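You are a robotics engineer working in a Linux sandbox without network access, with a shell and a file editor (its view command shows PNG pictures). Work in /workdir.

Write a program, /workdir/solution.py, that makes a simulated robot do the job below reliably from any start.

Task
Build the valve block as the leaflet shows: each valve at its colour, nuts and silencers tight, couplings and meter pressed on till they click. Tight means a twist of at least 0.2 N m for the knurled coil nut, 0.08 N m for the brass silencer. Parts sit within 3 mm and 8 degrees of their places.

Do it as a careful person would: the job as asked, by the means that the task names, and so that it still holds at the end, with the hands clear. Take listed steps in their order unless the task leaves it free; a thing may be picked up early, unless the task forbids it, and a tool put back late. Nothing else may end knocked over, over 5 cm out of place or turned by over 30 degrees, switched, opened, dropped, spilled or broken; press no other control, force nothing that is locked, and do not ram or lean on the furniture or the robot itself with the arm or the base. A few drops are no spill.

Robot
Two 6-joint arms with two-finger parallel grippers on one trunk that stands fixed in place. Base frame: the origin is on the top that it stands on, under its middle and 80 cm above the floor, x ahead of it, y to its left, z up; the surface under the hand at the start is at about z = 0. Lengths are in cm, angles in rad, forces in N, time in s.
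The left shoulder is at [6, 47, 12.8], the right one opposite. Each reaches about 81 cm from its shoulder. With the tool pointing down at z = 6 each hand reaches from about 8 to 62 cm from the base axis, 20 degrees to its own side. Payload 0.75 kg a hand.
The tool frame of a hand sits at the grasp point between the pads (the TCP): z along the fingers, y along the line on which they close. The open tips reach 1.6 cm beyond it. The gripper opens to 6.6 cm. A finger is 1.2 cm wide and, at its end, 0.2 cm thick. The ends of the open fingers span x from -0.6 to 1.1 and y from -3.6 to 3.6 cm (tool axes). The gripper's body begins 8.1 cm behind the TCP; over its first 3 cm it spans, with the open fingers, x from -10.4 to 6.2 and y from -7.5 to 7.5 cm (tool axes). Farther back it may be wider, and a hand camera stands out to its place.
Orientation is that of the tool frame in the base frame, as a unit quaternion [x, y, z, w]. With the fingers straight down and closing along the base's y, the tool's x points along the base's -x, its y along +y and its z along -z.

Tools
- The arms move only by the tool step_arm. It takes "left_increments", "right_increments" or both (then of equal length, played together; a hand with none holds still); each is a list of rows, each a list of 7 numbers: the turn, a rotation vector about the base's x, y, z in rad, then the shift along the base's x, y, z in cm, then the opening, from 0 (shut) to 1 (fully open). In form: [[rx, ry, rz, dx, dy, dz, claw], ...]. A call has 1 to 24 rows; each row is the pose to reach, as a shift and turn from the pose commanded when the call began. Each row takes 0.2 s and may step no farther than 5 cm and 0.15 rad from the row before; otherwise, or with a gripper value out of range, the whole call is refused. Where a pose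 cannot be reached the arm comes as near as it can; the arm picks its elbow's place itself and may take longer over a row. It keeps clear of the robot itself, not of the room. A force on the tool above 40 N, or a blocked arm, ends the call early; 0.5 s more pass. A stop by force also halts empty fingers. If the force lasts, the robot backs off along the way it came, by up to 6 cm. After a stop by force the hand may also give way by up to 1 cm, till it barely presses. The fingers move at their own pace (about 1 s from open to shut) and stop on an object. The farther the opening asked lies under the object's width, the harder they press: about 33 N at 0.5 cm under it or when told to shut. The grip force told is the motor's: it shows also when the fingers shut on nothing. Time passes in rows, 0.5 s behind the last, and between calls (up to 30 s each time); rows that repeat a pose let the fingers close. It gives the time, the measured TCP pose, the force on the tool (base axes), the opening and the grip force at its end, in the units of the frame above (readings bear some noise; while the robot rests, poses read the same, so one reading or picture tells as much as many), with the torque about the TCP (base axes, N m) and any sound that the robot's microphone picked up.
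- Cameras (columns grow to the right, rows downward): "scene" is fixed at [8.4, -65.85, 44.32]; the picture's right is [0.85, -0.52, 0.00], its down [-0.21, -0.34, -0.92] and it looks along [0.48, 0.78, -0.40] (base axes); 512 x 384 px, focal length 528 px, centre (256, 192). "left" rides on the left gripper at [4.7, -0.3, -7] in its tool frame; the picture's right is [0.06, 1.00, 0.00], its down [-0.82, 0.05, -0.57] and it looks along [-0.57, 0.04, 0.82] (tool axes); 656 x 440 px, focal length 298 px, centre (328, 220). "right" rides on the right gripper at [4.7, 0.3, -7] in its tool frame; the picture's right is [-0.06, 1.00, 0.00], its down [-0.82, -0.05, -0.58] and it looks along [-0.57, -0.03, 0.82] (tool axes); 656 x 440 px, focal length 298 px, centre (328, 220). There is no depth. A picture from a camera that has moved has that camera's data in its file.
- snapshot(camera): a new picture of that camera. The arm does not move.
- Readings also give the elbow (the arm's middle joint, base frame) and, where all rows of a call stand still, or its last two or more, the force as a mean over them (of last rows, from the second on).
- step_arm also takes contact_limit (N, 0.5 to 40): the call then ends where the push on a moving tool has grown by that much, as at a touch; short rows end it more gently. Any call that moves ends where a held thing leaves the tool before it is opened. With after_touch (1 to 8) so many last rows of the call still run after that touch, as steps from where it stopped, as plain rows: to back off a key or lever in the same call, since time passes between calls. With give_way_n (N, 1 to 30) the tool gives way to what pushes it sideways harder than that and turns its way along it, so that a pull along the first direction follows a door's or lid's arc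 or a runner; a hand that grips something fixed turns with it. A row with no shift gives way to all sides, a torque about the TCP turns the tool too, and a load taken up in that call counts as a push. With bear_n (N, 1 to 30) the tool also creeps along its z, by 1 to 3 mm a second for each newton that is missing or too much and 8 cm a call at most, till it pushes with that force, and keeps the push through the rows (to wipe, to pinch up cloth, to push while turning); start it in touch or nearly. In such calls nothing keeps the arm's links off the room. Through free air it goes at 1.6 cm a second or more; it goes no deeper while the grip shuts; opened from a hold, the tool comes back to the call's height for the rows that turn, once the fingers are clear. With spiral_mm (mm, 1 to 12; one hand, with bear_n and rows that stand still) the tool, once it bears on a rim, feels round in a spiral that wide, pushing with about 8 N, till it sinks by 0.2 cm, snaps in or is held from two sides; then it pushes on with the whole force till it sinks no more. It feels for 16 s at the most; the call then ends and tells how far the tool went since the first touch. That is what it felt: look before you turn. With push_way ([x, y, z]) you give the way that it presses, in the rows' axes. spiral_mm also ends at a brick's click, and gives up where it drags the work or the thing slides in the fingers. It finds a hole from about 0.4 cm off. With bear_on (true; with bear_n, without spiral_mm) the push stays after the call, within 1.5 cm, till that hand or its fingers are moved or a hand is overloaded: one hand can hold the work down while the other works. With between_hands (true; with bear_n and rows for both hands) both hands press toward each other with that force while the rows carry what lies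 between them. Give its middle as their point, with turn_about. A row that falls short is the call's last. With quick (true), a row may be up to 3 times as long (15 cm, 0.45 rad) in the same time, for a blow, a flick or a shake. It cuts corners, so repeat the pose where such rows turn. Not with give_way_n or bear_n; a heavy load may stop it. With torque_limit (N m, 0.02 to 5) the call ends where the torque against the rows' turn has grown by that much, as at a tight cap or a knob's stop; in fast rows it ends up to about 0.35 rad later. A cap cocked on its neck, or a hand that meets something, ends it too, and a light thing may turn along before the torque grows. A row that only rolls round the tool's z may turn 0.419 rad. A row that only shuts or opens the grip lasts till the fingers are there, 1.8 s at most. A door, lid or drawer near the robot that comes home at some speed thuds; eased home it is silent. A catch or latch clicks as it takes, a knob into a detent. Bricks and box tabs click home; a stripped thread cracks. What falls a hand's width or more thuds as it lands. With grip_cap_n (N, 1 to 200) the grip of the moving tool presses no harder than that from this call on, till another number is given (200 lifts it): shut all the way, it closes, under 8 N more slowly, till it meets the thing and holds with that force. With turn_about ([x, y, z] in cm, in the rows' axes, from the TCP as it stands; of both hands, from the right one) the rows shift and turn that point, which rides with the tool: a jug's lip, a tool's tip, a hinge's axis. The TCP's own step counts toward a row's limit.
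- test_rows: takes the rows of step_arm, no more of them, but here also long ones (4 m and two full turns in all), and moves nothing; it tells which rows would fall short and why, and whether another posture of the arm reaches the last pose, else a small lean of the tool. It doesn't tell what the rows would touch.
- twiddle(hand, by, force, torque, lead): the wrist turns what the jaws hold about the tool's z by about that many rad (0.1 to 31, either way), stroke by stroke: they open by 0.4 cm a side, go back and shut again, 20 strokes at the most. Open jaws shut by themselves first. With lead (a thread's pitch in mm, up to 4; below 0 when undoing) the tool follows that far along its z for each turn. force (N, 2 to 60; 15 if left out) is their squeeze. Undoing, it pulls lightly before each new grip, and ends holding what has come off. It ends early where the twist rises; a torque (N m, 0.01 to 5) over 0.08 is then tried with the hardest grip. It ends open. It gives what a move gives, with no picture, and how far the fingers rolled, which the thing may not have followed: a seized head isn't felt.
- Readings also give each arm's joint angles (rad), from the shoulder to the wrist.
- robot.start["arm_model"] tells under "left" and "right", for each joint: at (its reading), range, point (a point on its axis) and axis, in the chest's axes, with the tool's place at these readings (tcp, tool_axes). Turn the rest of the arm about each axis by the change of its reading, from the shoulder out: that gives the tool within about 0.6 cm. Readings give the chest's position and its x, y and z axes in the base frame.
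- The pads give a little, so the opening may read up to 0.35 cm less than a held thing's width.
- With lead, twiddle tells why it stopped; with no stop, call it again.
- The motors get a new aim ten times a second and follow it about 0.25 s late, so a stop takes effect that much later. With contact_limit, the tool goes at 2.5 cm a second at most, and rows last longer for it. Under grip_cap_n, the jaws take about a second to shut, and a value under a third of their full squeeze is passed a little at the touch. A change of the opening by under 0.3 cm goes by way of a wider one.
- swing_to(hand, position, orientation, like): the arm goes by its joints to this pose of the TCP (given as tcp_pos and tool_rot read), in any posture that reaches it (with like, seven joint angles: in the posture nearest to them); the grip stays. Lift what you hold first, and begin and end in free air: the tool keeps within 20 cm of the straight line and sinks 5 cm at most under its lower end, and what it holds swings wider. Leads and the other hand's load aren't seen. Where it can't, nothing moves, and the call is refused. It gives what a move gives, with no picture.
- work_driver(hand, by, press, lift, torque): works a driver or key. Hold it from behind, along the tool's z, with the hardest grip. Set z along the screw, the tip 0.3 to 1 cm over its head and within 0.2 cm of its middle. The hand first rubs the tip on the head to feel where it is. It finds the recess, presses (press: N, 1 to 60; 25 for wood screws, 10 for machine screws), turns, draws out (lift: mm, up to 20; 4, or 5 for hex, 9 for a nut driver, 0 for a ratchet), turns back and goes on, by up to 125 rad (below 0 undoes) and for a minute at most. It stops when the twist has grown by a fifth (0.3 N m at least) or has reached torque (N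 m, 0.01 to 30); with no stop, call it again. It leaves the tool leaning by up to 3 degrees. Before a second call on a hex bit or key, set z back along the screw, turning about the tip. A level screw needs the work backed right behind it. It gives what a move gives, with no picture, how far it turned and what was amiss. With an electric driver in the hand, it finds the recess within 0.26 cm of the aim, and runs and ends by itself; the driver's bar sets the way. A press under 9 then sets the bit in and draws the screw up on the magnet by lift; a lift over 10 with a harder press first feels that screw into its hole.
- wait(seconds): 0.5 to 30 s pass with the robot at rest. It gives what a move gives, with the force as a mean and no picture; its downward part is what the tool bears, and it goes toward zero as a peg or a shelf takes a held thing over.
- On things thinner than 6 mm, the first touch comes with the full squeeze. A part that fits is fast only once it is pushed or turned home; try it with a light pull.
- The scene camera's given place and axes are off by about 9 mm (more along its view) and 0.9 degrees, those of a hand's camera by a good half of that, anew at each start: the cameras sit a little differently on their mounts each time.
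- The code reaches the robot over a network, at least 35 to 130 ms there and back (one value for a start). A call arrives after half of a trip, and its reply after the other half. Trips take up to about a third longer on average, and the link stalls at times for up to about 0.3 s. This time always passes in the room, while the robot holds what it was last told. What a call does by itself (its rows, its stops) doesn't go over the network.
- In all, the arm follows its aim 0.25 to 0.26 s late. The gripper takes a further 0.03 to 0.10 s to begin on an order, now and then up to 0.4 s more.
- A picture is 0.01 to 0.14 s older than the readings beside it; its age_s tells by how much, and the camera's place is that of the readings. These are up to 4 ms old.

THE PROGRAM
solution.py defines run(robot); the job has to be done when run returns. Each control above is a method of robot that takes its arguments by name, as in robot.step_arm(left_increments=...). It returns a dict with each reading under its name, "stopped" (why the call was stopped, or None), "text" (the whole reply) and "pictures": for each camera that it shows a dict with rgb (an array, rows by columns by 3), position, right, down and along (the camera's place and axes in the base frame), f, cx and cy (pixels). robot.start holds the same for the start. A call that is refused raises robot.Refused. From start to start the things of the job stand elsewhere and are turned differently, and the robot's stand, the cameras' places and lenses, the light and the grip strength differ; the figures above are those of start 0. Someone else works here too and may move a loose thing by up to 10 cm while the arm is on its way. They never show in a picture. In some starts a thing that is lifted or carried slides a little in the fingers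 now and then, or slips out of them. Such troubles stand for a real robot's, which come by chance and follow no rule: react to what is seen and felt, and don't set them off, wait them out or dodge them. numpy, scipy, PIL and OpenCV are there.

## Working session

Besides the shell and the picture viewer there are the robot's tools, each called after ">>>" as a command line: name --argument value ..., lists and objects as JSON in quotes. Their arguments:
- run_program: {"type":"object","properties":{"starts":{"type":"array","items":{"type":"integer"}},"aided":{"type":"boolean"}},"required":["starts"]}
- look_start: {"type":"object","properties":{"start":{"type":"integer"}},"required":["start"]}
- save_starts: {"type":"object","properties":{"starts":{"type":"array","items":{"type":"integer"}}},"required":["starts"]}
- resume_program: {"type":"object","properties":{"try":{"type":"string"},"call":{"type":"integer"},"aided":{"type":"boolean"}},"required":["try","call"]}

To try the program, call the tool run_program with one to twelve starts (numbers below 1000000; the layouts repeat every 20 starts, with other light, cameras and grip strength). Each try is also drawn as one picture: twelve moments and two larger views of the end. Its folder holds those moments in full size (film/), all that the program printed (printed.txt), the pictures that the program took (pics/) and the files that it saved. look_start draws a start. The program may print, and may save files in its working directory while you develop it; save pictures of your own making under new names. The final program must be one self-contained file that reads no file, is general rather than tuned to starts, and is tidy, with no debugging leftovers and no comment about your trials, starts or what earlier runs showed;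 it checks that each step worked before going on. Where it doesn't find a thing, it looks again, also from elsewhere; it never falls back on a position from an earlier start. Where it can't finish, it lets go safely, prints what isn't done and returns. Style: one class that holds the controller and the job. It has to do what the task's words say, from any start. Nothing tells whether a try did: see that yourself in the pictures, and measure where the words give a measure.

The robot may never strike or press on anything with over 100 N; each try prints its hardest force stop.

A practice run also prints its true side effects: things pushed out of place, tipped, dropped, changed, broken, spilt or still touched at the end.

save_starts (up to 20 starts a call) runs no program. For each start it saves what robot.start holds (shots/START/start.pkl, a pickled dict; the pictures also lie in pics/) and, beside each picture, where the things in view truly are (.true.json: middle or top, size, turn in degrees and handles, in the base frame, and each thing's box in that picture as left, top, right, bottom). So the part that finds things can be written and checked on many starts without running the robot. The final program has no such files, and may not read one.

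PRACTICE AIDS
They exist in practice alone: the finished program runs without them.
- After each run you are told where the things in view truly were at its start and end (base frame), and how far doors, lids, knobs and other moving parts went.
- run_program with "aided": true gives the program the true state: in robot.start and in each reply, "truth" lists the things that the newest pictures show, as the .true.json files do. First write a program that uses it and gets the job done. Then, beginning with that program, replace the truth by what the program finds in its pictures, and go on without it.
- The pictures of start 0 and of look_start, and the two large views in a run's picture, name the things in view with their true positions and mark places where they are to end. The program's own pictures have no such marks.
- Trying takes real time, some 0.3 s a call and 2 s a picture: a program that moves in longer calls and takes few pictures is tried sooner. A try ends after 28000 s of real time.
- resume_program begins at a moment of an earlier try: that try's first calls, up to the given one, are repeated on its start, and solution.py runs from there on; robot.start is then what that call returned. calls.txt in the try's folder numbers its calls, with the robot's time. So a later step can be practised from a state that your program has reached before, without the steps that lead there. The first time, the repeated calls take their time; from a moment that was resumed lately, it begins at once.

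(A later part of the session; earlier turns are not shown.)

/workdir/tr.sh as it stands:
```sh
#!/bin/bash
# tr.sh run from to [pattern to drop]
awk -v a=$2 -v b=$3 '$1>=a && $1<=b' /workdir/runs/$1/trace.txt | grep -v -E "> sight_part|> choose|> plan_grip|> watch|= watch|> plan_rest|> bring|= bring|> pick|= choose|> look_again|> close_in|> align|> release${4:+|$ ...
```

```bash
cd /workdir; cat src/h_work.py; cat dev/wrap.py
```

```text
    # ------------------------------------------------------------ taking and putting down

    def close_in(self, hand, kind, frame, level, grip, width):
        """Centres the open fingers on a part by eye, shuts them and checks the hold."""
        tool = frame @ grip
        for last in (False, False, True):
            self.settle(hand, tool)
            view = self.look(hand)
            found = max((fit_resting(view, kind, frame @ at(yaw=spin * DEG), level, (14, 8, 4, 3, 2)) for spin in kind.spins),
                        key=lambda found: found.score)
            self.note("close", found.score, found.pose)
            if found.score < 0.33:
                raise Setback("it isn't between the fingers")
            middle = apply(found.pose, kind.middle)
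            turn = 0 if kind.round else twist(frame, found.pose)[2]
            shift = at(*middle, turn) @ at(*-apply(frame, kind.middle))
            frame, tool = shift @ frame, shift @ tool
            miss = twist(np.eye(4), inv(view.tool) @ tool)
            if last or np.all(np.abs(miss[2:]) < [5 * DEG, 0.16 if kind.torque else 0.3, 0.35, 0.25]):
                break
        if np.any(np.abs(miss[3:]) > [0.6, 0.9, 0.5]):
            raise Setback("the fingers don't get round it")
        self.set_fingers(hand, 0)
        if not -0.5 < self.width(hand) - width < 0.3:
            self.set_fingers(hand, width + 2)
            raise Setback("the fingers didn't get hold of it")
        spin = twist(np.eye(4), inv(frame) @ found.pose)[2] if len(kind.spins) > 1 else 0
        return SimpleNamespace(kind=kind, pose=at(miss[3], 0, miss[5]) @ inv(grip) @ at(yaw=spin), width=self.width(hand))

    def pick(self, seat):
        """Picks up a part for a seat. Gives the hand, and whether the part can go straight there."""
        self.base[2, 3] = inv(self.bench)[2, 3]
        part = self.choose(seat)
        for looks in range(4):
            plan = self.plan_grip(part, seat)
            hand, frame = plan.hand, self.base @ part.place
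            standoff = frame @ plan.grip @ at(z=-STANDOFF)
            way = twist(self.tool(hand), standoff)
            hand.opening = plan.opening
            if looks and norm(way[3:]) < 2.5 and norm(way[:3]) < 20 * DEG:
                break
            self.travel(hand, standoff)
            if looks < 3:
                self.look_again(hand, part)
        tool = frame @ plan.grip
        self.move(hand, self.reading_for(hand, tool @ at(z=-2.6)), pace=1.5)
        self.settle(hand, tool @ at(z=-2.6), 0.25, 0.5, 2)
        self.move(hand, self.reading_for(hand, tool), pace=1)
        hand.held = self.close_in(hand, part.kind, frame, part.level, plan.grip, plan.width)
        self.loose = [other for other in self.loose if other is not part]
        self.lift(hand, 4.5)
        return hand, plan.direct

    def check_hold(self, hand, view):
        """Sees whether the held part has slid across the pads, along the fingers, or turned between them."""
        kind, held, fixed = hand.held.kind, hand.held.pose, 0.002
        spin = 0.02 if not kind.round or len(kind.spins) > 1 else fixed / 4
        sight, axes = [(view, inv(hand.camera), view.hidden)], pose(held[:3, :3].T, kind.middle)
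        guesses = [(0.0, fixed / 4, 0.3, fixed, 0), (0.03, fixed / 4, fixed, 0.3, 0), (0.03, fixed / 4, fixed, 0.3, 0.45),
                   (0.08, 0.1, 0.3, 0.3, 0.2)]
        fits = [(doubt, fit(sight, kind.model, held, [fixed / 4, turn, spin, across, 0.1, along], (14, 8, 4, 3, 2),
                            raised(held, start), axes)) for doubt, turn, across, along, start in guesses]
        _, found = max(fits, key=lambda option: option[1].score - option[0])
        if found.score > 0.35:
            hand.held.pose = found.pose

    def watch(self, hand, search=False):
        """Measures the held part and the manifold in one picture; gives that, and whether it showed the manifold."""
        view = self.look(hand)
        self.check_hold(hand, view)
        view.hidden = view.hidden | silhouette(view, hand.held.kind.model, inv(hand.camera) @ hand.held.pose, 4)
        return view, self.follow_manifold(view, search)

    def release(self, hand, height=STANDOFF):
        hand.held = None
        self.set_fingers(hand, self.width(hand) + 1.5, rows=3)
        self.lift(hand, height)

    def put_down(self, hand, seat):
        """Puts the held part on a free spot, for the other hand or for a better grip."""
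        kind = hand.held.kind
        for _ in range(4):
            frame = self.plan_rest(hand, seat)
            level = foot_of(kind, frame)
            self.travel(hand, self.drawn_in(hand, raised(frame @ inv(hand.held.pose) @ at(-2), 7)))
            spot = SimpleNamespace(kind=kind, place=inv(self.base) @ frame, level=level, stands=True, merit=1)
            view, _ = self.watch(hand)
            if norm((self.base @ spot.place - frame)[:2, 3]) > 1.5:
                continue
            area = np.vstack([ring(radius, level, *frame[:2, 3]) for radius in np.linspace(0.3, kind.width / 2 + 0.3, 5)])
            pixels = in_sight(view, area[outside(BLOCK, area) > 0.8])
            if len(pixels) < 10 or likeness(view, "bench", pixels[None]).mean() > 0.8:
                break
            self.ruled_out.append(spot)
        else:
            raise Setback("there is no free spot for it")
        turn = pose(frame[:3, :3])
        tool = at(*frame[:2, 3]) @ turn @ inv(hand.held.pose)
        tool = raised(tool, level + 0.08 - self.lowest(hand, tool))
        self.move(hand, self.reading_for(hand, raised(tool, 3.5)), self.reading_for(hand, raised(tool, 1.3)), pace=2)
        self.settle(hand, raised(tool, 1.3), 0.2, 0.4, 2)
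        self.move(hand, self.reading_for(hand, tool), pace=0.6)
        if self.tool(hand)[2, 3] > tool[2, 3] + 0.2:
            self.settle(hand, tool, 0.5, 0.2, 1)
        spot.stands = tilt_of(frame) < 60 * DEG
        spot.place = inv(self.base) @ (at(*frame[:2, 3], level, yaw_of(frame)) if spot.stands else frame)
        self.loose.append(spot)
        self.release(hand)

    # ------------------------------------------------------------ fitting

    def held_pose(self, hand):
        return self.tool(hand) @ hand.held.pose

    def refind_manifold(self, hand):
        """Looks for the manifold from farther off, as it has been moved."""
        for stance in ((0, 15, 0, 30), (-50, 15, 0, 32), (0, 25, -20, 36)):
            view = self.view_of(hand, (-2, 0, 0), *stance)
            if self.follow_manifold(view, search=True):
                return
        raise Setback("the manifold isn't in sight")

    def align(self, hand, goal):
        """Brings the held part to a pose over the manifold, by eye."""
        for _ in range(4):
            self.settle(hand, goal @ inv(hand.held.pose), 0.1, 0.25, 3)
            self.watch(hand)
            if norm((self.held_pose(hand) - goal)[:2, 3]) < 0.12:
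                return

    def start_on_peg(self, hand, seat):
        """Carries the held part to its peg and feels it on; tells whether that worked."""
        for _ in range(3):
            goal = self.plan_seating(hand, seat, inv(hand.held.pose))[1]
            if goal is None:
                return False
            hover = raised(goal, seat.peg + 0.4 - seat.place[2])
            self.travel(hand, self.overhead(hand, hover @ inv(hand.held.pose)))
            before = self.tool(hand)
            if not self.watch(hand, search=True)[1]:
                self.refind_manifold(hand)
            elif norm((self.tool(hand) - before)[:3, 3]) < 1.5:
                break
        self.clicked = False
        for spiral in (3, 5, 5) if seat.kind.torque else (4, 6, 6):
            if hand.held.pose[2, 2] > -np.cos(6 * DEG):
                return False
            tool = hover @ inv(hand.held.pose)
            self.move(hand, self.reading_for(hand, self.drawn_in(hand, raised(tool, 1.5))), pace=2.5)
            self.move(hand, self.reading_for(hand, raised(tool, 0.2)), pace=1)
            self.align(hand, hover)
            if not (seat.kind.torque or seat.kind.clicks):
                self.move(hand, self.reading_for(hand, raised(hover, -1.05) @ inv(hand.held.pose)), pace=0.4)
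            if self.held_pose(hand)[2, 3] > seat.peg - 0.3:
                self.bear(hand, 6, np.zeros((2, 6)), spiral_mm=spiral)
            self.watch(hand)
            foot = self.held_pose(hand)[:3, 3]
            if self.clicked or foot[2] < seat.peg - 0.22 and norm(foot[:2] - seat.place[:2]) < 0.45:
                return True
            if not self.move(hand, self.shouldered(hand, hand.angles, 1.2), pace=0.4, contact_limit=11) and seat.kind.torque:
                return True
            self.lift(hand, max(0.5, seat.peg + 0.6 - self.held_pose(hand)[2, 3]))
        return False

    def slide_home(self, hand, seat):
        """Slides the held part down its stud, and wiggles it over the dowel where it catches."""
        low = max(seat.place[2] + 0.1, DOWEL_TOP - 0.55)
        stops = [DOWEL_TOP + 0.4, low] if low < DOWEL_TOP else [low]
        for stop in stops:
            frame = self.held_pose(hand)
            if frame[2, 3] > stop + 0.25:
                tool = at(*seat.place[:2], 0, 0 if seat.kind.keyed else yaw_of(frame)) @ inv(hand.held.pose)
                heights = np.linspace(frame[2, 3], stop, 2 + int((frame[2, 3] - stop) / 1.8))[1:]
                self.move(hand, *(self.reading_for(hand, raised(tool, height)) for height in heights), pace=0.7)
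                self.watch(hand)
        for wiggle in (3, 7):
            frame = self.held_pose(hand)
            if frame[2, 3] < low + 0.3:
                break
            turns = wiggle * DEG * np.sin(np.arange(12) * np.pi / 5) * (np.arange(12) < 10)
            self.bear(hand, 5, np.outer(turns - seat.kind.keyed * yaw_of(frame), np.eye(6)[2]))
            self.watch(hand)
        return True

    def press_home(self, hand, seat):
        """Presses the held part on, ever harder, till it clicks."""
        for force in (10, 13, 16):
            if not self.clicked:
                self.bear(hand, force)
        return self.clicked

    def regrip(self, hand, seat, frame, yaw):
        """Takes hold of a part that is on its peg, from above it."""
        kind = seat.kind
        grip = self.grip_on(kind, yaw - yaw_of(frame))
        if self.tool(hand)[2, 3] > (frame @ grip)[2, 3] + 1.2:
            self.settle(hand, raised(frame @ grip, 1.8), 0.25, 0.5, 3)
            self.move(hand, self.reading_for(hand, frame @ grip), pace=1)
        hand.held = self.close_in(hand, kind, frame, frame[2, 3], grip, kind.width)

    def wind_back(self, hand, seat, height):
        """Lets go of a threaded part, rolls the wrist back and takes hold again."""
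        hand.held = None
        self.set_fingers(hand, seat.kind.width + 1.4)
        if seat.place[2] < 1:
            self.lift(hand, 2.5)
        self.roll(hand, -STROKE - self.rolled(hand), 0.41)
        tool = self.tool(hand)
        self.regrip(hand, seat, at(*seat.place[:2], height), np.arctan2(-tool[0, 1], tool[1, 1]))

    def tighten(self, hand, needed):
        """Turns on in small steps while the torque grows; tells whether the part is tight then."""
        torques = []
        while len(torques) < 8 and self.rolled(hand) < STROKE + 0.05:
            self.roll(hand, 0.04 + 0.25 * needed, 0.05, still=3)
            torques.append(self.twisting(hand) - IDLE_TORQUE)
            if torques[-1] > 1.25 * needed + 0.02 or len(torques) > 1 and max(torques[-2:]) < 0.025:
                break
        return len(torques) > 1 and np.sort(torques)[-2:].mean() > needed

    def screw_home(self, hand, seat):
        """Screws the held part down stroke by stroke; tells whether it is tight."""
        kind = seat.kind
        height = np.clip(self.held_pose(hand)[2, 3], seat.place[2], seat.peg - 0.44)
        for _ in range(12):
            start = self.rolled(hand)
            pace = 0.3 if height > seat.place[2] + 0.2 else 0.2
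            for _ in range(4):
                if self.roll(hand, STROKE - self.rolled(hand), pace, torque_limit=0.04 + 0.55 * kind.torque):
                    break
                if self.tighten(hand, kind.torque):
                    return True
                if self.rolled(hand) > STROKE - 0.5:
                    break
            height = max(seat.place[2], height - kind.pitch * (self.rolled(hand) - start) / (2 * np.pi))
            self.wind_back(hand, seat, height)
        return False

    def inspect(self, hand, seat):
        """From above a seat, the pose in which a part sits on its peg; None where there is none."""
        kind, view = seat.kind, self.look(hand)
        clear, hidden = view.hidden, silhouette(view, kind.model, inv(view.camera) @ at(*seat.place), 6)
        view.hidden = clear | hidden
        self.follow_manifold(view)
        spin = 0.05 if not kind.round or len(kind.spins) > 1 else 0.0005
        heights = np.arange(seat.place[2], seat.peg - 0.2, 0.5)
        screens = [shape for shape in self.scene[1:] if shape.planes is not None
                   and norm((shape.points.mean(0) - seat.place)[:2]) < 7 and shape.points[:, 2].max() > seat.place[2] + 0.1]
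        guesses = [at(*seat.place[:2], height, turn * DEG) for height in heights for turn in kind.spins]
        fits = [fit([(view, inv(view.camera), clear)], kind.model + placed(screens, inv(guess), 0), guess,
                    [0.002, 0.002, spin, 0.006, 0.006, 0.3], (6, 4, 2)) for guess in guesses]
        found = max(fits, key=lambda found: found.score - 0.01 * found.pose[2, 3])
        self.note("inspect", found.score, found.pose)
        return found.pose if found.score > 0.33 and found.pose[2, 3] > seat.place[2] - 0.45 else None

    def return_to(self, seat):
        """Takes a hand over a seat and grips the part that is on its peg; None where there is none."""
        hand = self.hands_for(seat)[0]
        spins = [0, np.pi / 2, -np.pi / 2] if seat.kind is METER else [0]
        grip = min((self.grip_on(seat.kind, spin) for spin in spins), key=lambda grip: self.plan_seating(hand, seat, grip)[0])
        goal = self.plan_seating(hand, seat, grip)[1]
        if goal is None:
            raise Setback("no hand reaches the seat")
        hand.opening = min(seat.kind.width + 1.4, FULL_OPENING)
        self.travel(hand, self.overhead(hand, goal @ grip))
        frame = self.inspect(hand, seat)
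        if frame is None:
            return None
        tool = (frame if seat.kind.keyed else goal) @ grip
        self.move(hand, self.reading_for(hand, at(*frame[:2, 3] - goal[:2, 3], frame[2, 3] - tool[2, 3] + grip[2, 3] + 1.8) @ tool), pace=2)
        self.regrip(hand, seat, frame, np.arctan2(-tool[0, 1], tool[1, 1]))
        return hand

    def bring(self, seat):
        """Gets a loose part onto a seat's peg, putting it down on the way as often as need be."""
        for _ in range(7):
            hand, direct = self.pick(seat)
            if direct and self.start_on_peg(hand, seat):
                return hand
            self.put_down(hand, seat)
        raise Setback("it doesn't go on")

    def fill(self, seat):
        """Fits the part of one seat and checks it; tells whether that was done."""
        kind = seat.kind
        drive_home = self.screw_home if kind.torque else self.press_home if kind.clicks else self.slide_home
        for attempt in range(7):
            on_peg = False
            try:
                hand = attempt and self.return_to(seat) or self.bring(seat)
                on_peg = True
                fast = drive_home(hand, seat)
                self.release(hand)
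                frame = self.inspect(hand, seat)
                if frame is None:
                    raise Setback("it isn't to be seen on its peg")
                if not fast or frame[2, 3] > seat.place[2] + 0.27 or not kind.round and abs(yaw_of(frame)) > 7 * DEG:
                    raise Setback("it isn't home")
                self.scene = self.scene + placed(kind.model, at(*seat.place, yaw_of(frame)), 0.5)
                return True
            except (Setback, self.robot.Refused) as trouble:
                print(f"{kind.name}: {trouble}")
                self.let_go(seat, on_peg)
        return False

    def let_go(self, seat, on_peg):
        """Frees the hands after a setback; a part that is being carried is put down first."""
        for hand in self.hands:
            if hand.held and not on_peg:
                with suppress(Setback, self.robot.Refused):
                    self.put_down(hand, seat)
            if not hand.parked:
                with suppress(Setback, self.robot.Refused):
                    self.release(hand)

    def run(self):
        try:
            self.take_stock(self.calibrate())
            while self.seats and self.fill(self.seats[0]):
                print(f"{self.seats.pop(0).kind.name} fitted")
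        except (Setback, self.robot.Refused) as trouble:
            print(trouble)
        for hand in self.hands:
            with suppress(Setback, self.robot.Refused):
                if not hand.parked:
                    self.park(hand)
        print("Not done: " + ", ".join(seat.kind.name for seat in self.seats) if self.seats else "The valve block is built.")


def run(robot):
    ValveBlockJob(robot).run()


# ================================================================ development wrapper
import pickle, time, traceback, os
np.set_printoptions(precision=2, suppress=True, linewidth=220)
ALL_KINDS = {k.name: k for k in [GASKET, *VALVES.values(), COIL, NUT, COUPLING, SILENCER, METER]}
class Pk(pickle.Pickler):
    def persistent_id(p, o):
        if isinstance(o, SimpleNamespace) and any(o is k for k in ALL_KINDS.values()): return ('kind', o.name)
        if isinstance(o, Shape): return ('shape', tuple(o))
        if isinstance(o, Seat): return ('seat', o.kind.name, o.place)
class Up(pickle.Unpickler):
    def persistent_load(p, i):
        return ALL_KINDS[i[1]] if i[0] == 'kind' else Shape(*i[1]) if i[0] == 'shape' else next(s for s in SEATS if s.kind.name == i[1] and s.place == i[2])
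class Proxy:
    def __init__(p, robot): p.robot = robot; p.start = robot.start; p.Refused = robot.Refused; p.n = 0; p.last = robot.start; p.t = 0
    def __getattr__(p, name):
        def f(**k):
            p.n += 1
            if p.t > STOP_AT + 150: raise SystemExit
            r = getattr(p.robot, name)(**k); p.last = r; p.t = r.get('t', p.t); return r
        return f
def brief(o):
    if isinstance(o, np.ndarray):
        if o.shape == (4, 4):
            f = o @ pose((0, np.pi, 0)) if o[2, 2] < -.5 else o
            return f"<{o[0,3]:.2f} {o[1,3]:.2f} {o[2,3]:.2f} y{yaw_of(f)/DEG:.0f} t{tilt_of(f)/DEG:.1f}>"
        return str(o) if o.size < 7 else f'arr{o.shape}'
    if isinstance(o, Seat): return f'{o.kind.name}@{o.place}'
    if isinstance(o, (float, np.floating)): return f'{o:.2f}'
    if isinstance(o, (tuple, list)): return '(' + ', '.join(map(brief, o[:6])) + (')' if len(o) < 7 else f', ..{len(o)})')
    if isinstance(o, SimpleNamespace):
        if hasattr(o, 'name'): return o.name
        if hasattr(o, 'image'): return f'view{getattr(o, "n", "")}'
        return '{' + ' '.join(f'{k}={brief(v)}' for k, v in vars(o).items() if k not in ('edges', 'information')) + '}'
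    return str(o)
class Dev(ValveBlockJob):
    def __init__(s, robot, resume=None):
        s.out = open('trace.txt', 'w', buffering=1); s.depth = 0; s.log = []; s.stack = []; robot = Proxy(robot)
        super().__init__(robot) if not resume else None
        s.summary = []; job = JOBS.get(int(os.getcwd().split('start')[-1]))
        if job and not resume: s.seats = [SEATS[i] for i in job]
        if resume:
            d = Up(open(resume, 'rb')).load(); robot.n = d.pop('n'); vars(s).update(d); s.robot = robot; s.resumed = True
    def say(s, *a): print(f'{s.robot.n:4d} {s.robot.t:6.1f} ' + ' ' * s.depth + ' '.join(map(str, a)), file=s.out)
    def note(s, *a): s.say('  note', *map(brief, a))
    def checkpoint(s, name):
        d = {k: v for k, v in vars(s).items() if k not in ('robot', 'out', 'log', 'depth', 'stack')}
        d['reply'] = {k: v for k, v in s.reply.items() if k != 'pictures'}; d['n'] = s.robot.n
        Pk(open(name + '.pkl', 'wb')).dump(d); s.say('CHECKPOINT', name, s.robot.n)
    def calibrate(s):
        return [] if getattr(s, 'resumed', False) else super().calibrate()
    def take_stock(s, views):
        if not views: return
        seats = s.seats
        if not s.summary and not s.loose: s.seats = list(SEATS)
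        super().take_stock(views); s.seats = seats
        for p in s.loose: s.say('   stock', p.kind.name, brief(s.base @ p.place), brief(p.merit), p.level)
    def fill(s, seat):
        s.checkpoint(f'c{SEATS.index(seat)}'); s.save()
        if s.robot.t > STOP_AT: return False
        t, n = s.robot.t, s.robot.n
        ok = super().fill(seat)
        s.summary.append(f"{seat.kind.name[:3]}{s.robot.t - t:.0f}{'' if ok else 'FAIL'}")
        return True
    def step(s, hand, rows, **o):
        try: return super().step(hand, rows, **o)
        finally:
            r = s.reply; n = hand.name
            extra = [l for l in r['text'].split('\n') if not l.startswith(('left', 'right', 'chest', 't:', 'stopped'))]
            s.say('step', n[0], len(rows), o or '', brief(s.tool(hand)), 'F', r[n + '_ft_force'], 'Mz', r[n + '_moment'][2], 'w', r[n + '_grip_width'], 'q6 %.2f/%.2f' % (hand.angles[5], hand.aim[5]), r['stopped'] or '', extra or '')
    def look(s, hand):
        v = super().look(hand); v.n = s.robot.n
        T = s.robot.last.get('truth')
        s.log.append(dict(n=v.n, hand=hand.name, focal=v.focal, centre=v.centre, angles=v.angles, width=v.width, tool=v.tool, camera=v.camera, eye=hand.camera, white=hand.white, base=s.base.copy(), truth=T, tag='/'.join(s.stack[-2:]), left=len(s.seats), held=hand.held and (hand.held.kind.name, hand.held.pose)))
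        return v
    def watch(s, hand, search=False):
        b = s.base.copy(); t = s.tool(hand); r = super().watch(hand, search); P = s.held_pose(hand)
        s.say('  held', brief(hand.held.pose), 'part at', brief(P), 'drift', (s.tool(hand) - t)[:3, 3], s.true(hand.held.kind, P)); return r
    def true(s, kind, P):
        c = apply(inv(s.base) @ P, kind.middle); key = {'nut': 'nut', 'coil': 'solenoid coil'}.get(kind.name, kind.name)
        T = [t for t in s.robot.last.get('truth') or [] if key in t['name']]
        if not T: return ''
        t = min(T, key=lambda t: norm(t['centre'] - c)); return f"TRUE {t['centre']} y{t['yaw']} t{t['tilt']} foot {t['foot_top_z'][0] - 4.5:.2f}"
    def missing(s, kind): return max(0, super().missing(kind))
    def choose(s, seat):
        part = super().choose(seat)
        return min((p for p in s.loose if p.kind is seat.kind), key=lambda p: (p.stands, p is not part)) if JOBS and not any(p.merit == 1 for p in s.loose if p.kind is seat.kind) else part
    def save(s):
        pickle.dump(dict(views=s.log, start={k: v for k, v in s.robot.start.items() if k != 'pictures'}), open('views.pkl', 'wb'))
def traced(name):
    inner = getattr(Dev, name)
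    def f(s, *a, **k):
        s.say('>', name, *map(brief, a)); s.depth += 1; s.stack.append(name); t = time.process_time()
        try:
            r = inner(s, *a, **k); t = time.process_time() - t
            if r is not None: s.say('=', name, brief(r), f'[{t:.1f}s]' if t > 1 else '')
            return r
        except Exception as e: s.say('!', name, repr(e)); raise
        finally: s.depth -= 1; s.stack.pop()
    setattr(Dev, name, f)
for _n in TRACED:
    if hasattr(Dev, _n): traced(_n)
def run(robot):
    s = Dev(robot, RESUME)
    import builtins, resource
    def quiet(*a):
        s.say('PRINT', *a)
        if not str(a[0]).endswith('fitted'): builtins.print(f'{s.robot.n}', *a)
    globals()['print'] = lambda *a, **k: builtins.print(*a, **k) if k else quiet(*a)
    try: s.run()
    except SystemExit: builtins.print('CUT OFF')
    except Exception: traceback.print_exc(); s.say(traceback.format_exc())
    finally: s.save(); builtins.print(' '.join(s.summary), 'cpu', round(time.process_time()), 'MB', resource.getrusage(0).ru_maxrss // 1024)
```

```bash
cd /workdir; ls runs | tail -20; ./tr.sh 017_start212 40 135 "sight_part" | cut -c1-200
```

```text
015_start130
015_start131
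015_start132
015_start133
015_start135
015_start136
015_start139
016_start0
017_start200
017_start201
017_start202
017_start203
017_start204
017_start205
017_start206
017_start210
017_start211
017_start212
017_start213
017_start216
 40 46.9 step l 5 <-9.41 -0.15 13.85 y-0 t28.3> F [0.2, -15.6, 3.4] Mz 0.11 w 6.6 q6 1.55/1.55 
 42 49.4 step l 8 <-5.34 7.92 16.77 y-2 t27.0> F [3.1, -10.4, 3.0] Mz 0.01 w 6.6 q6 1.28/1.27 
 44 52.4 step l 10 <-2.73 2.51 15.35 y-56 t1.7> F [-5.7, 15.3, -6.2] Mz -0.02 w 6.6 q6 0.29/0.29 
 46 55.6 step l 11 <0.04 10.27 18.03 y-100 t27.8> F [5.4, -8.6, 2.5] Mz -0.08 w 6.6 q6 -0.82/-0.82 
 47 55.6 = calibrate (view3, view5, view7, view9, view11, view13, ..22) [3.4s]
 47 55.6 > take_stock (view3, view5, view7, view9, view11, view13, ..22)
 47 55.6 stock red valve <-2.36 25.61 -2.20 y0 t0.0> 0.93 -2.2
 47 55.6 stock yellow valve <4.60 33.88 -3.10 y158 t0.0> 0.92 -3.1
 47 55.6 stock gasket <12.09 19.54 -1.50 y0 t0.0> 0.91 -1.5
 47 55.6 stock gasket <12.09 13.05 -1.50 y0 t0.0> 0.91 -1.5
 47 55.6 stock gasket <12.24 26.04 -1.50 y-0 t0.0> 0.90 -1.5
 47 55.6 stock blue valve <-8.79 20.26 -2.20 y149 t0.0> 0.88 -2.2
 47 55.6 stock nut <17.04 -15.82 -3.10 y2 t0.0> 0.87 -3.1
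 47 55.6 stock nut <11.58 -20.34 -2.20 y-2 t0.0> 0.85 -2.2
 47 55.6 stock coupling <6.40 -27.93 -2.20 y1 t0.0> 0.85 -2.2
 47 55.6 stock meter <5.51 18.53 -2.20 y0 t0.0> 0.85 -2.2
 47 55.6 stock coupling <5.05 -22.15 -2.20 y-2 t0.0> 0.85 -2.2
 47 55.6 stock coupling <7.00 -10.55 -2.20 y3 t0.0> 0.82 -2.2
 47 55.6 stock coil <-9.28 -17.71 -2.20 y3 t0.0> 0.75 -2.2
 47 55.6 stock coil <20.21 17.74 -3.10 y6 t0.0> 0.75 -3.1
 47 55.6 stock coil <22.08 -1.29 -3.10 y-2 t0.0> 0.71 -3.1
 47 55.6 stock silencer <1.84 -18.06 -2.20 y14 t0.0> 0.68 -2.2
 47 55.6 stock silencer <-7.78 -22.53 -2.20 y28 t0.0> 0.62 -2.2
 47 55.6 stock nut <15.88 -27.86 -2.43 y-1 t49.6> 0.57 -3.1
 47 55.6 > fill gasket@(0, 0.0, 0)
 47 55.6 CHECKPOINT c2 47
 47 55.6 = plan_grip {cost=3.15 hand=left grip=<0.30 0.00 1.40 y0 t0.0> direct=False width=3.20 opening=5.20} 
 48 78.8 step l 19 <12.31 13.08 5.53 y0 t2.0> F [1.1, 0.5, 3.4] Mz 0.0 w 5.2 q6 0.91/0.91 
 49 78.8 = plan_grip {cost=3.18 hand=left grip=<0.30 0.00 1.40 y0 t0.0> direct=False width=3.20 opening=5.20} 
 50 80.3 step l 3 <12.13 13.17 2.34 y-0 t0.2> F [-0.4, -1.7, 2.9] Mz 0.02 w 5.2 q6 0.90/0.90 
 51 81.7 step l 4 <12.17 13.14 -0.37 y-0 t0.3> F [0.2, -1.3, 3.8] Mz -0.04 w 5.2 q6 0.90/0.90 
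 52 82.5 step l 1 <12.17 13.14 -0.49 y-0 t0.4> F [-4.7, 5.9, -0.1] Mz -0.04 w 5.2 q6 0.90/0.90 
 53 83.2 step l 1 <12.08 13.06 -0.34 y0 t0.4> F [-0.8, 1.3, -3.5] Mz -0.01 w 5.2 q6 0.90/0.90 
 54 84.0 step l 1 <12.21 12.88 -0.05 y-0 t0.3> F [-2.7, 1.7, -3.4] Mz 0.0 w 5.2 q6 0.90/0.90 
 55 84.0 note close 0.71 <11.86 13.02 -1.50 y-1 t2.9>
 56 85.3 step l 1 <12.26 12.88 -0.02 y-0 t0.3> F [5.0, -6.5, 0.0] Mz -0.05 w 3.09 q6 0.90/0.90 
 56 85.3 = close_in {kind=gasket pose=<0.33 0.00 1.45 y0 t0.0> width=3.09} 
 57 87.0 step l 6 <12.29 12.94 4.06 y-0 t0.3> F [2.2, -2.7, -5.2] Mz 0.04 w 3.09 q6 0.90/0.90 
 57 87.0 = pick (left, False) 
 57 87.0 > put_down left gasket@(0, 0.0, 0)
 57 87.0 = plan_rest <-8.50 5.00 -2.20 y0 t0.0> 
 58 90.5 step l 12 <-6.19 4.76 6.67 y-0 t0.9> F [-0.3, 0.7, 2.5] Mz 0.0 w 3.09 q6 1.32/1.31 
 59 90.5 held <0.33 -0.00 1.57 y-0 t0.0> part at <-6.45 4.77 5.08 y0 t0.9> drift [ 0.04 0.02 -0.02] TRUE [18.7, -0.2, 9.9] y-90.0 t1 foot 5.10
 60 92.4 step l 5 <-8.34 5.13 0.80 y0 t0.2> F [-0.2, -0.1, 4.2] Mz -0.04 w 3.09 q6 1.36/1.35 
 61 93.2 step l 1 <-8.35 5.19 0.43 y0 t0.3> F [-2.4, 9.5, -0.1] Mz -0.03 w 3.09 q6 1.36/1.34 
 62 93.9 step l 1 <-8.23 5.04 0.64 y0 t0.2> F [-2.7, 8.9, -0.3] Mz 0.01 w 3.09 q6 1.35/1.34 
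 63 95.1 step l 3 <-8.08 4.91 -0.47 y0 t0.3> F [-0.4, -1.3, 3.8] Mz 0.02 w 3.09 q6 1.35/1.34 
 64 96.5 step l 3 <-8.04 4.98 -0.62 y-1 t0.3> F [-0.4, 3.5, 2.0] Mz 0.03 w 4.59 q6 1.34/1.34 
 65 98.7 step l 8 <-7.93 5.04 4.52 y-0 t0.7> F [1.1, -2.1, -5.0] Mz -0.03 w 4.59 q6 1.35/1.34 
 65 98.7 = plan_grip {cost=1.45 hand=right grip=<0.30 0.00 1.60 y0 t0.0> direct=True width=3.20 opening=5.20} 
 65 98.7 > park left
 66 102.5 step l 16 <-2.81 42.68 22.01 y-1 t2.0> F [3.5, -3.5, 2.4] Mz 0.02 w 4.59 q6 0.50/0.51 
 67 106.3 step r 16 <-8.50 4.59 4.60 y-0 t0.7> F [0.3, 1.9, 3.9] Mz -0.06 w 5.2 q6 1.32/1.31 
 68 106.3 = plan_grip {cost=1.46 hand=right grip=<0.30 0.00 1.58 y0 t0.0> direct=True width=3.20 opening=5.20} 
 69 107.7 step r 3 <-7.99 4.74 1.80 y0 t0.5> F [0.2, 1.8, 4.1] Mz -0.01 w 5.2 q6 1.30/1.29 
 70 109.1 step r 4 <-7.92 4.86 -0.73 y-0 t0.5> F [-0.7, 0.2, 6.0] Mz 0.01 w 5.19 q6 1.30/1.29 
 71 109.1 note close 0.68 <-8.16 4.97 -2.20 y0 t3.4>
 72 110.4 step r 1 <-7.89 4.84 -0.73 y-0 t0.5> F [1.0, 5.2, 9.8] Mz -0.05 w 3.09 q6 1.30/1.29 
 72 110.4 = close_in {kind=gasket pose=<0.26 0.00 1.45 y0 t0.0> width=3.09} 
 73 112.2 step r 6 <-7.95 4.62 3.12 y-0 t0.7> F [0.4, 0.9, -4.9] Mz -0.03 w 3.09 q6 1.30/1.29 
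 73 112.2 = pick (right, True) 
 73 112.2 > start_on_peg right gasket@(0, 0.0, 0)
 74 114.2 step r 7 <0.45 0.18 10.60 y0 t0.3> F [6.6, 14.5, 1.0] Mz -0.02 w 3.09 q6 1.10/1.09 
 75 114.2 held <0.26 -0.00 1.58 y0 t0.0> part at <0.15 0.10 9.05 y-0 t0.5> drift [-0.04 -0.09 0.02] TRUE [25.2, -4.9, 13.9] y-90.0 t1 foot 9.10
 76 115.2 step r 1 <0.29 -0.06 10.36 y0 t0.2> F [1.2, 4.1, 2.1] Mz -0.03 w 3.09 q6 1.09/1.09 
 77 116.1 step r 2 <0.17 0.05 9.34 y0 t0.4> F [0.4, 1.8, 4.1] Mz 0.03 w 3.09 q6 1.10/1.09 
 78 117.0 step r 1 <0.18 0.02 8.99 y0 t0.4> F [1.1, 2.6, 2.8] Mz 0.0 w 3.09 q6 1.10/1.09 
 79 117.0 held <0.26 -0.01 1.58 y0 t0.0> part at <-0.09 0.01 7.39 y0 t0.5> drift [-0.01 -0.01 -0.02] TRUE [24.9, -5.0, 12.2] y-90.0 t1 foot 7.40
 80 118.5 step r 4 <0.26 -0.09 7.91 y0 t0.2> F [1.1, 1.9, 4.4] Mz -0.01 w 3.09 q6 1.09/1.10 
 81 118.5 held <0.26 -0.01 1.58 y0 t0.0> part at <0.01 -0.09 6.33 y0 t0.2> drift [ 0.01 -0. -0. ] TRUE [25.0, -5.1, 11.2] y-90.0 t1 foot 6.30
 81 118.5 = start_on_peg True 
 81 118.5 > slide_home right gasket@(0, 0.0, 0)
 82 121.7 step r 12 <0.32 -0.08 3.03 y-0 t0.2> F [2.1, 2.7, 4.5] Mz -0.01 w 3.09 q6 1.10/1.10 
 83 121.7 held <0.26 -0.00 1.58 y0 t0.0> part at <0.06 -0.05 1.46 y-0 t0.3> drift [-0.02 0.03 0. ] TRUE [25.0, -5.0, 6.3] y-90.0 t1 foot 1.50
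 84 122.9 step r 2 <0.30 -0.01 2.02 y0 t0.3> F [1.9, 2.5, 5.3] Mz 0.03 w 3.09 q6 1.10/1.09 
 85 122.9 held <0.26 -0.00 1.58 y0 t0.0> part at <0.02 -0.02 0.45 y0 t0.2> drift [-0.02 -0. 0.01] TRUE [25.0, -5.0, 5.3] y-90.0 t0 foot 0.50
 85 122.9 = slide_home True 
 86 124.4 step r 3 <0.17 -0.17 1.79 y0 t0.5> F [0.4, 2.1, 3.1] Mz 0.03 w 4.59 q6 1.10/1.09 
 87 126.6 step r 8 <-0.06 -0.37 6.43 y0 t1.8> F [-0.5, 2.4, -5.0] Mz 0.0 w 4.59 q6 1.09/1.09 
 87 126.6 > inspect right gasket@(0, 0.0, 0)
 88 126.6 note inspect 0.67 <0.00 0.00 0.06 y0 t0.0>
 88 126.6 = inspect <0.00 0.00 0.06 y0 t0.0> 
 88 126.6 = fill True [3.0s]
 88 126.6 PRINT gasket fitted
 88 126.6 > fill yellow valve@(0, 0.0, 0.6)
 88 126.6 CHECKPOINT c5 88
 88 126.6 = plan_grip {cost=3.04 hand=left grip=<-0.30 0.00 2.45 y180 t0.0> direct=False width=3.20 opening=5.20} 
 88 126.6 > park right
 89 130.3 step r 13 <-3.51 -33.28 21.49 y-0 t1.7> F [4.8, 3.1, 3.0] Mz -0.03 w 4.59 q6 0.48/0.48 
 90 132.7 step l 9 <3.96 34.26 4.50 y-22 t1.4> F [0.5, -0.5, 3.4] Mz 0.02 w 5.19 q6 0.26/0.28 
 91 132.7 = plan_grip {cost=3.07 hand=left grip=<-0.30 0.00 2.45 y180 t0.0> direct=False width=3.20 opening=5.20} 
 92 134.1 step l 3 <4.37 33.81 1.77 y-23 t0.7> F [0.6, -0.3, 3.2] Mz 0.03 w 5.19 q6 0.27/0.29 
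 93 134.9 step l 1 <4.41 33.80 1.67 y-23 t0.7> F [-2.3, 0.9, 1.7] Mz 0.02 w 5.19 q6 0.27/0.29 
 94 135.7 step l 1 <4.61 33.66 1.95 y-23 t0.2> F [2.9, -3.5, -2.9] Mz 0.06 w 5.19 q6 0.27/0.29 
 95 137.2 step l 4 <4.72 33.67 -0.60 y-23 t0.3> F [-0.3, -0.3, 4.0] Mz -0.03 w 5.19 q6 0.26/0.29 
 96 137.2 note close 0.64 <4.36 33.68 -3.10 y158 t0.3>
 97 138.5 step l 1 <4.68 33.65 -0.66 y-22 t0.3> F [0.1, 1.0, 6.3] Mz 0.04 w 3.1 q6 0.27/0.29 
 97 138.5 = close_in {kind=yellow valve pose=<0.33 0.00 2.51 y180 t0.0> width=3.10} 
 98 140.3 step l 6 <4.64 33.74 3.73 y-22 t0.3> F [1.2, -0.5, -4.2] Mz 0.02 w 1.02 q6 0.27/0.29 
 98 140.3 ! pick Setback('it slipped out of the fingers')
 98 140.3 ! bring Setback('it slipped out of the fingers')
 98 140.3 PRINT yellow valve: it slipped out of the fingers
 98 140.3 > let_go yellow valve@(0, 0.0, 0.6) False
 99 141.8 step l 3 <4.65 33.71 3.93 y-22 t0.4> F [-0.7, -0.7, -3.9] Mz 0.02 w 2.5 q6 0.27/0.29 
 100 144.0 step l 8 <4.97 33.53 9.47 y-22 t0.4> F [1.7, -0.1, -4.8] Mz 0.01 w 2.5 q6 0.28/0.29 
 100 144.0 > return_to yellow valve@(0, 0.0, 0.6)
 100 144.0 > park left
 101 145.8 step l 6 <-2.77 42.64 20.89 y-0 t0.5> F [1.1, -2.1, -3.9] Mz -0.01 w 2.5 q6 0.52/0.54 
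 102 148.6 step r 11 <0.04 -0.44 9.67 y0 t1.0> F [-4.7, -9.3, -1.8] Mz 0.0 w 4.59 q6 1.10/1.10 
 102 148.6 > inspect right yellow valve@(0, 0.0, 0.6)
 103 148.6 note inspect 0.04 <0.00 -0.00 0.65 y-0 t0.0>
 103 148.6 > search yellow valve
 104 151.3 step r 9 <-5.24 -23.02 19.22 y-0 t1.9> F [2.8, 5.7, 2.3] Mz 0.0 w 6.59 q6 0.90/0.90 
 106 153.0 step r 5 <5.48 -27.47 18.00 y-0 t0.2> F [-5.7, -3.7, -4.7] Mz -0.02 w 6.59 q6 0.51/0.51 
 108 154.5 step r 4 <15.69 -25.35 18.20 y0 t11.7> F [-5.4, -3.8, -3.3] Mz -0.02 w 6.59 q6 0.48/0.48 
 110 156.3 step r 6 <12.95 -7.23 18.12 y-0 t15.2> F [-6.0, -9.9, -4.9] Mz 0.07 w 6.59 q6 0.88/0.89 
 112 157.8 step r 4 <3.92 -5.29 18.22 y-1 t0.7> F [2.1, 3.2, -2.7] Mz 0.03 w 6.59 q6 0.99/1.00 
 114 159.3 step r 4 <-6.30 -4.13 18.56 y-1 t0.3> F [3.9, 11.3, 5.2] Mz -0.01 w 6.59 q6 1.22/1.22 
 115 159.3 > park right
 116 161.7 step r 9 <-3.55 -33.35 20.75 y-0 t1.4> F [3.8, 2.8, 3.2] Mz -0.01 w 6.59 q6 0.48/0.49 
 117 163.3 step l 5 <-5.12 32.70 18.26 y-0 t0.8> F [-2.9, 4.7, -2.0] Mz -0.01 w 6.6 q6 0.96/0.96 
 119 165.0 step l 5 <6.23 36.70 18.25 y-0 t0.4> F [-3.3, 2.3, -2.7] Mz 0.0 w 6.6 q6 0.55/0.55 
 121 166.5 step l 4 <16.06 34.70 17.89 y-1 t11.4> F [-5.7, 1.7, -2.9] Mz 0.02 w 6.6 q6 0.51/0.52 
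 123 168.3 step l 6 <13.13 16.47 17.87 y-1 t15.4> F [-6.4, 8.0, -3.7] Mz -0.08 w 6.6 q6 0.93/0.94 
 125 170.0 step l 4 <4.07 14.55 18.22 y0 t0.7> F [3.7, -6.9, -0.4] Mz -0.03 w 6.6 q6 1.03/1.03 
 127 171.5 step l 4 <-6.33 13.66 18.68 y-0 t0.5> F [4.5, -10.8, 4.7] Mz -0.08 w 6.6 q6 1.26/1.26 
 128 171.5 > take_stock (view105, view107, view109, view111, view113, view115, ..12)
 128 171.5 stock yellow valve <4.75 34.04 -3.10 y158 t0.0> 0.93 -3.1
 128 171.5 stock nut <17.08 -15.85 -3.10 y0 t0.0> 0.88 -3.1
 128 171.5 stock coil <20.26 17.72 -3.10 y-3 t0.0> 0.75 -3.1
 128 171.5 = plan_grip {cost=3.04 hand=left grip=<-0.30 0.00 2.45 y180 t0.0> direct=False width=3.20 opening=5.20} 
 129 177.1 step l 13 <4.71 34.17 5.11 y-22 t1.1> F [-0.5, -0.3, 3.8] Mz -0.01 w 5.2 q6 0.24/0.26 
 130 177.1 = plan_grip {cost=3.07 hand=left grip=<-0.30 0.00 2.45 y180 t0.0> direct=False width=3.20 opening=5.20} 
 131 178.5 step l 3 <4.62 34.02 1.87 y-23 t0.3> F [0.5, 0.4, 3.5] Mz -0.03 w 5.2 q6 0.26/0.28 
 132 179.3 step l 1 <4.61 34.02 1.77 y-22 t0.2> F [-2.2, 2.0, 1.7] Mz 0.05 w 5.2 q6 0.26/0.29 
 133 180.0 step l 1 <4.70 33.95 1.86 y-22 t0.4> F [-4.8, 3.4, -0.5] Mz 0.06 w 5.2 q6 0.26/0.29 
 134 181.5 step l 4 <4.77 33.85 -0.58 y-23 t0.3> F [0.3, 0.2, 3.8] Mz 0.05 w 5.2 q6 0.26/0.29 
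 135 181.5 note close 0.59 <4.49 33.90 -3.10 y158 t0.5>
```

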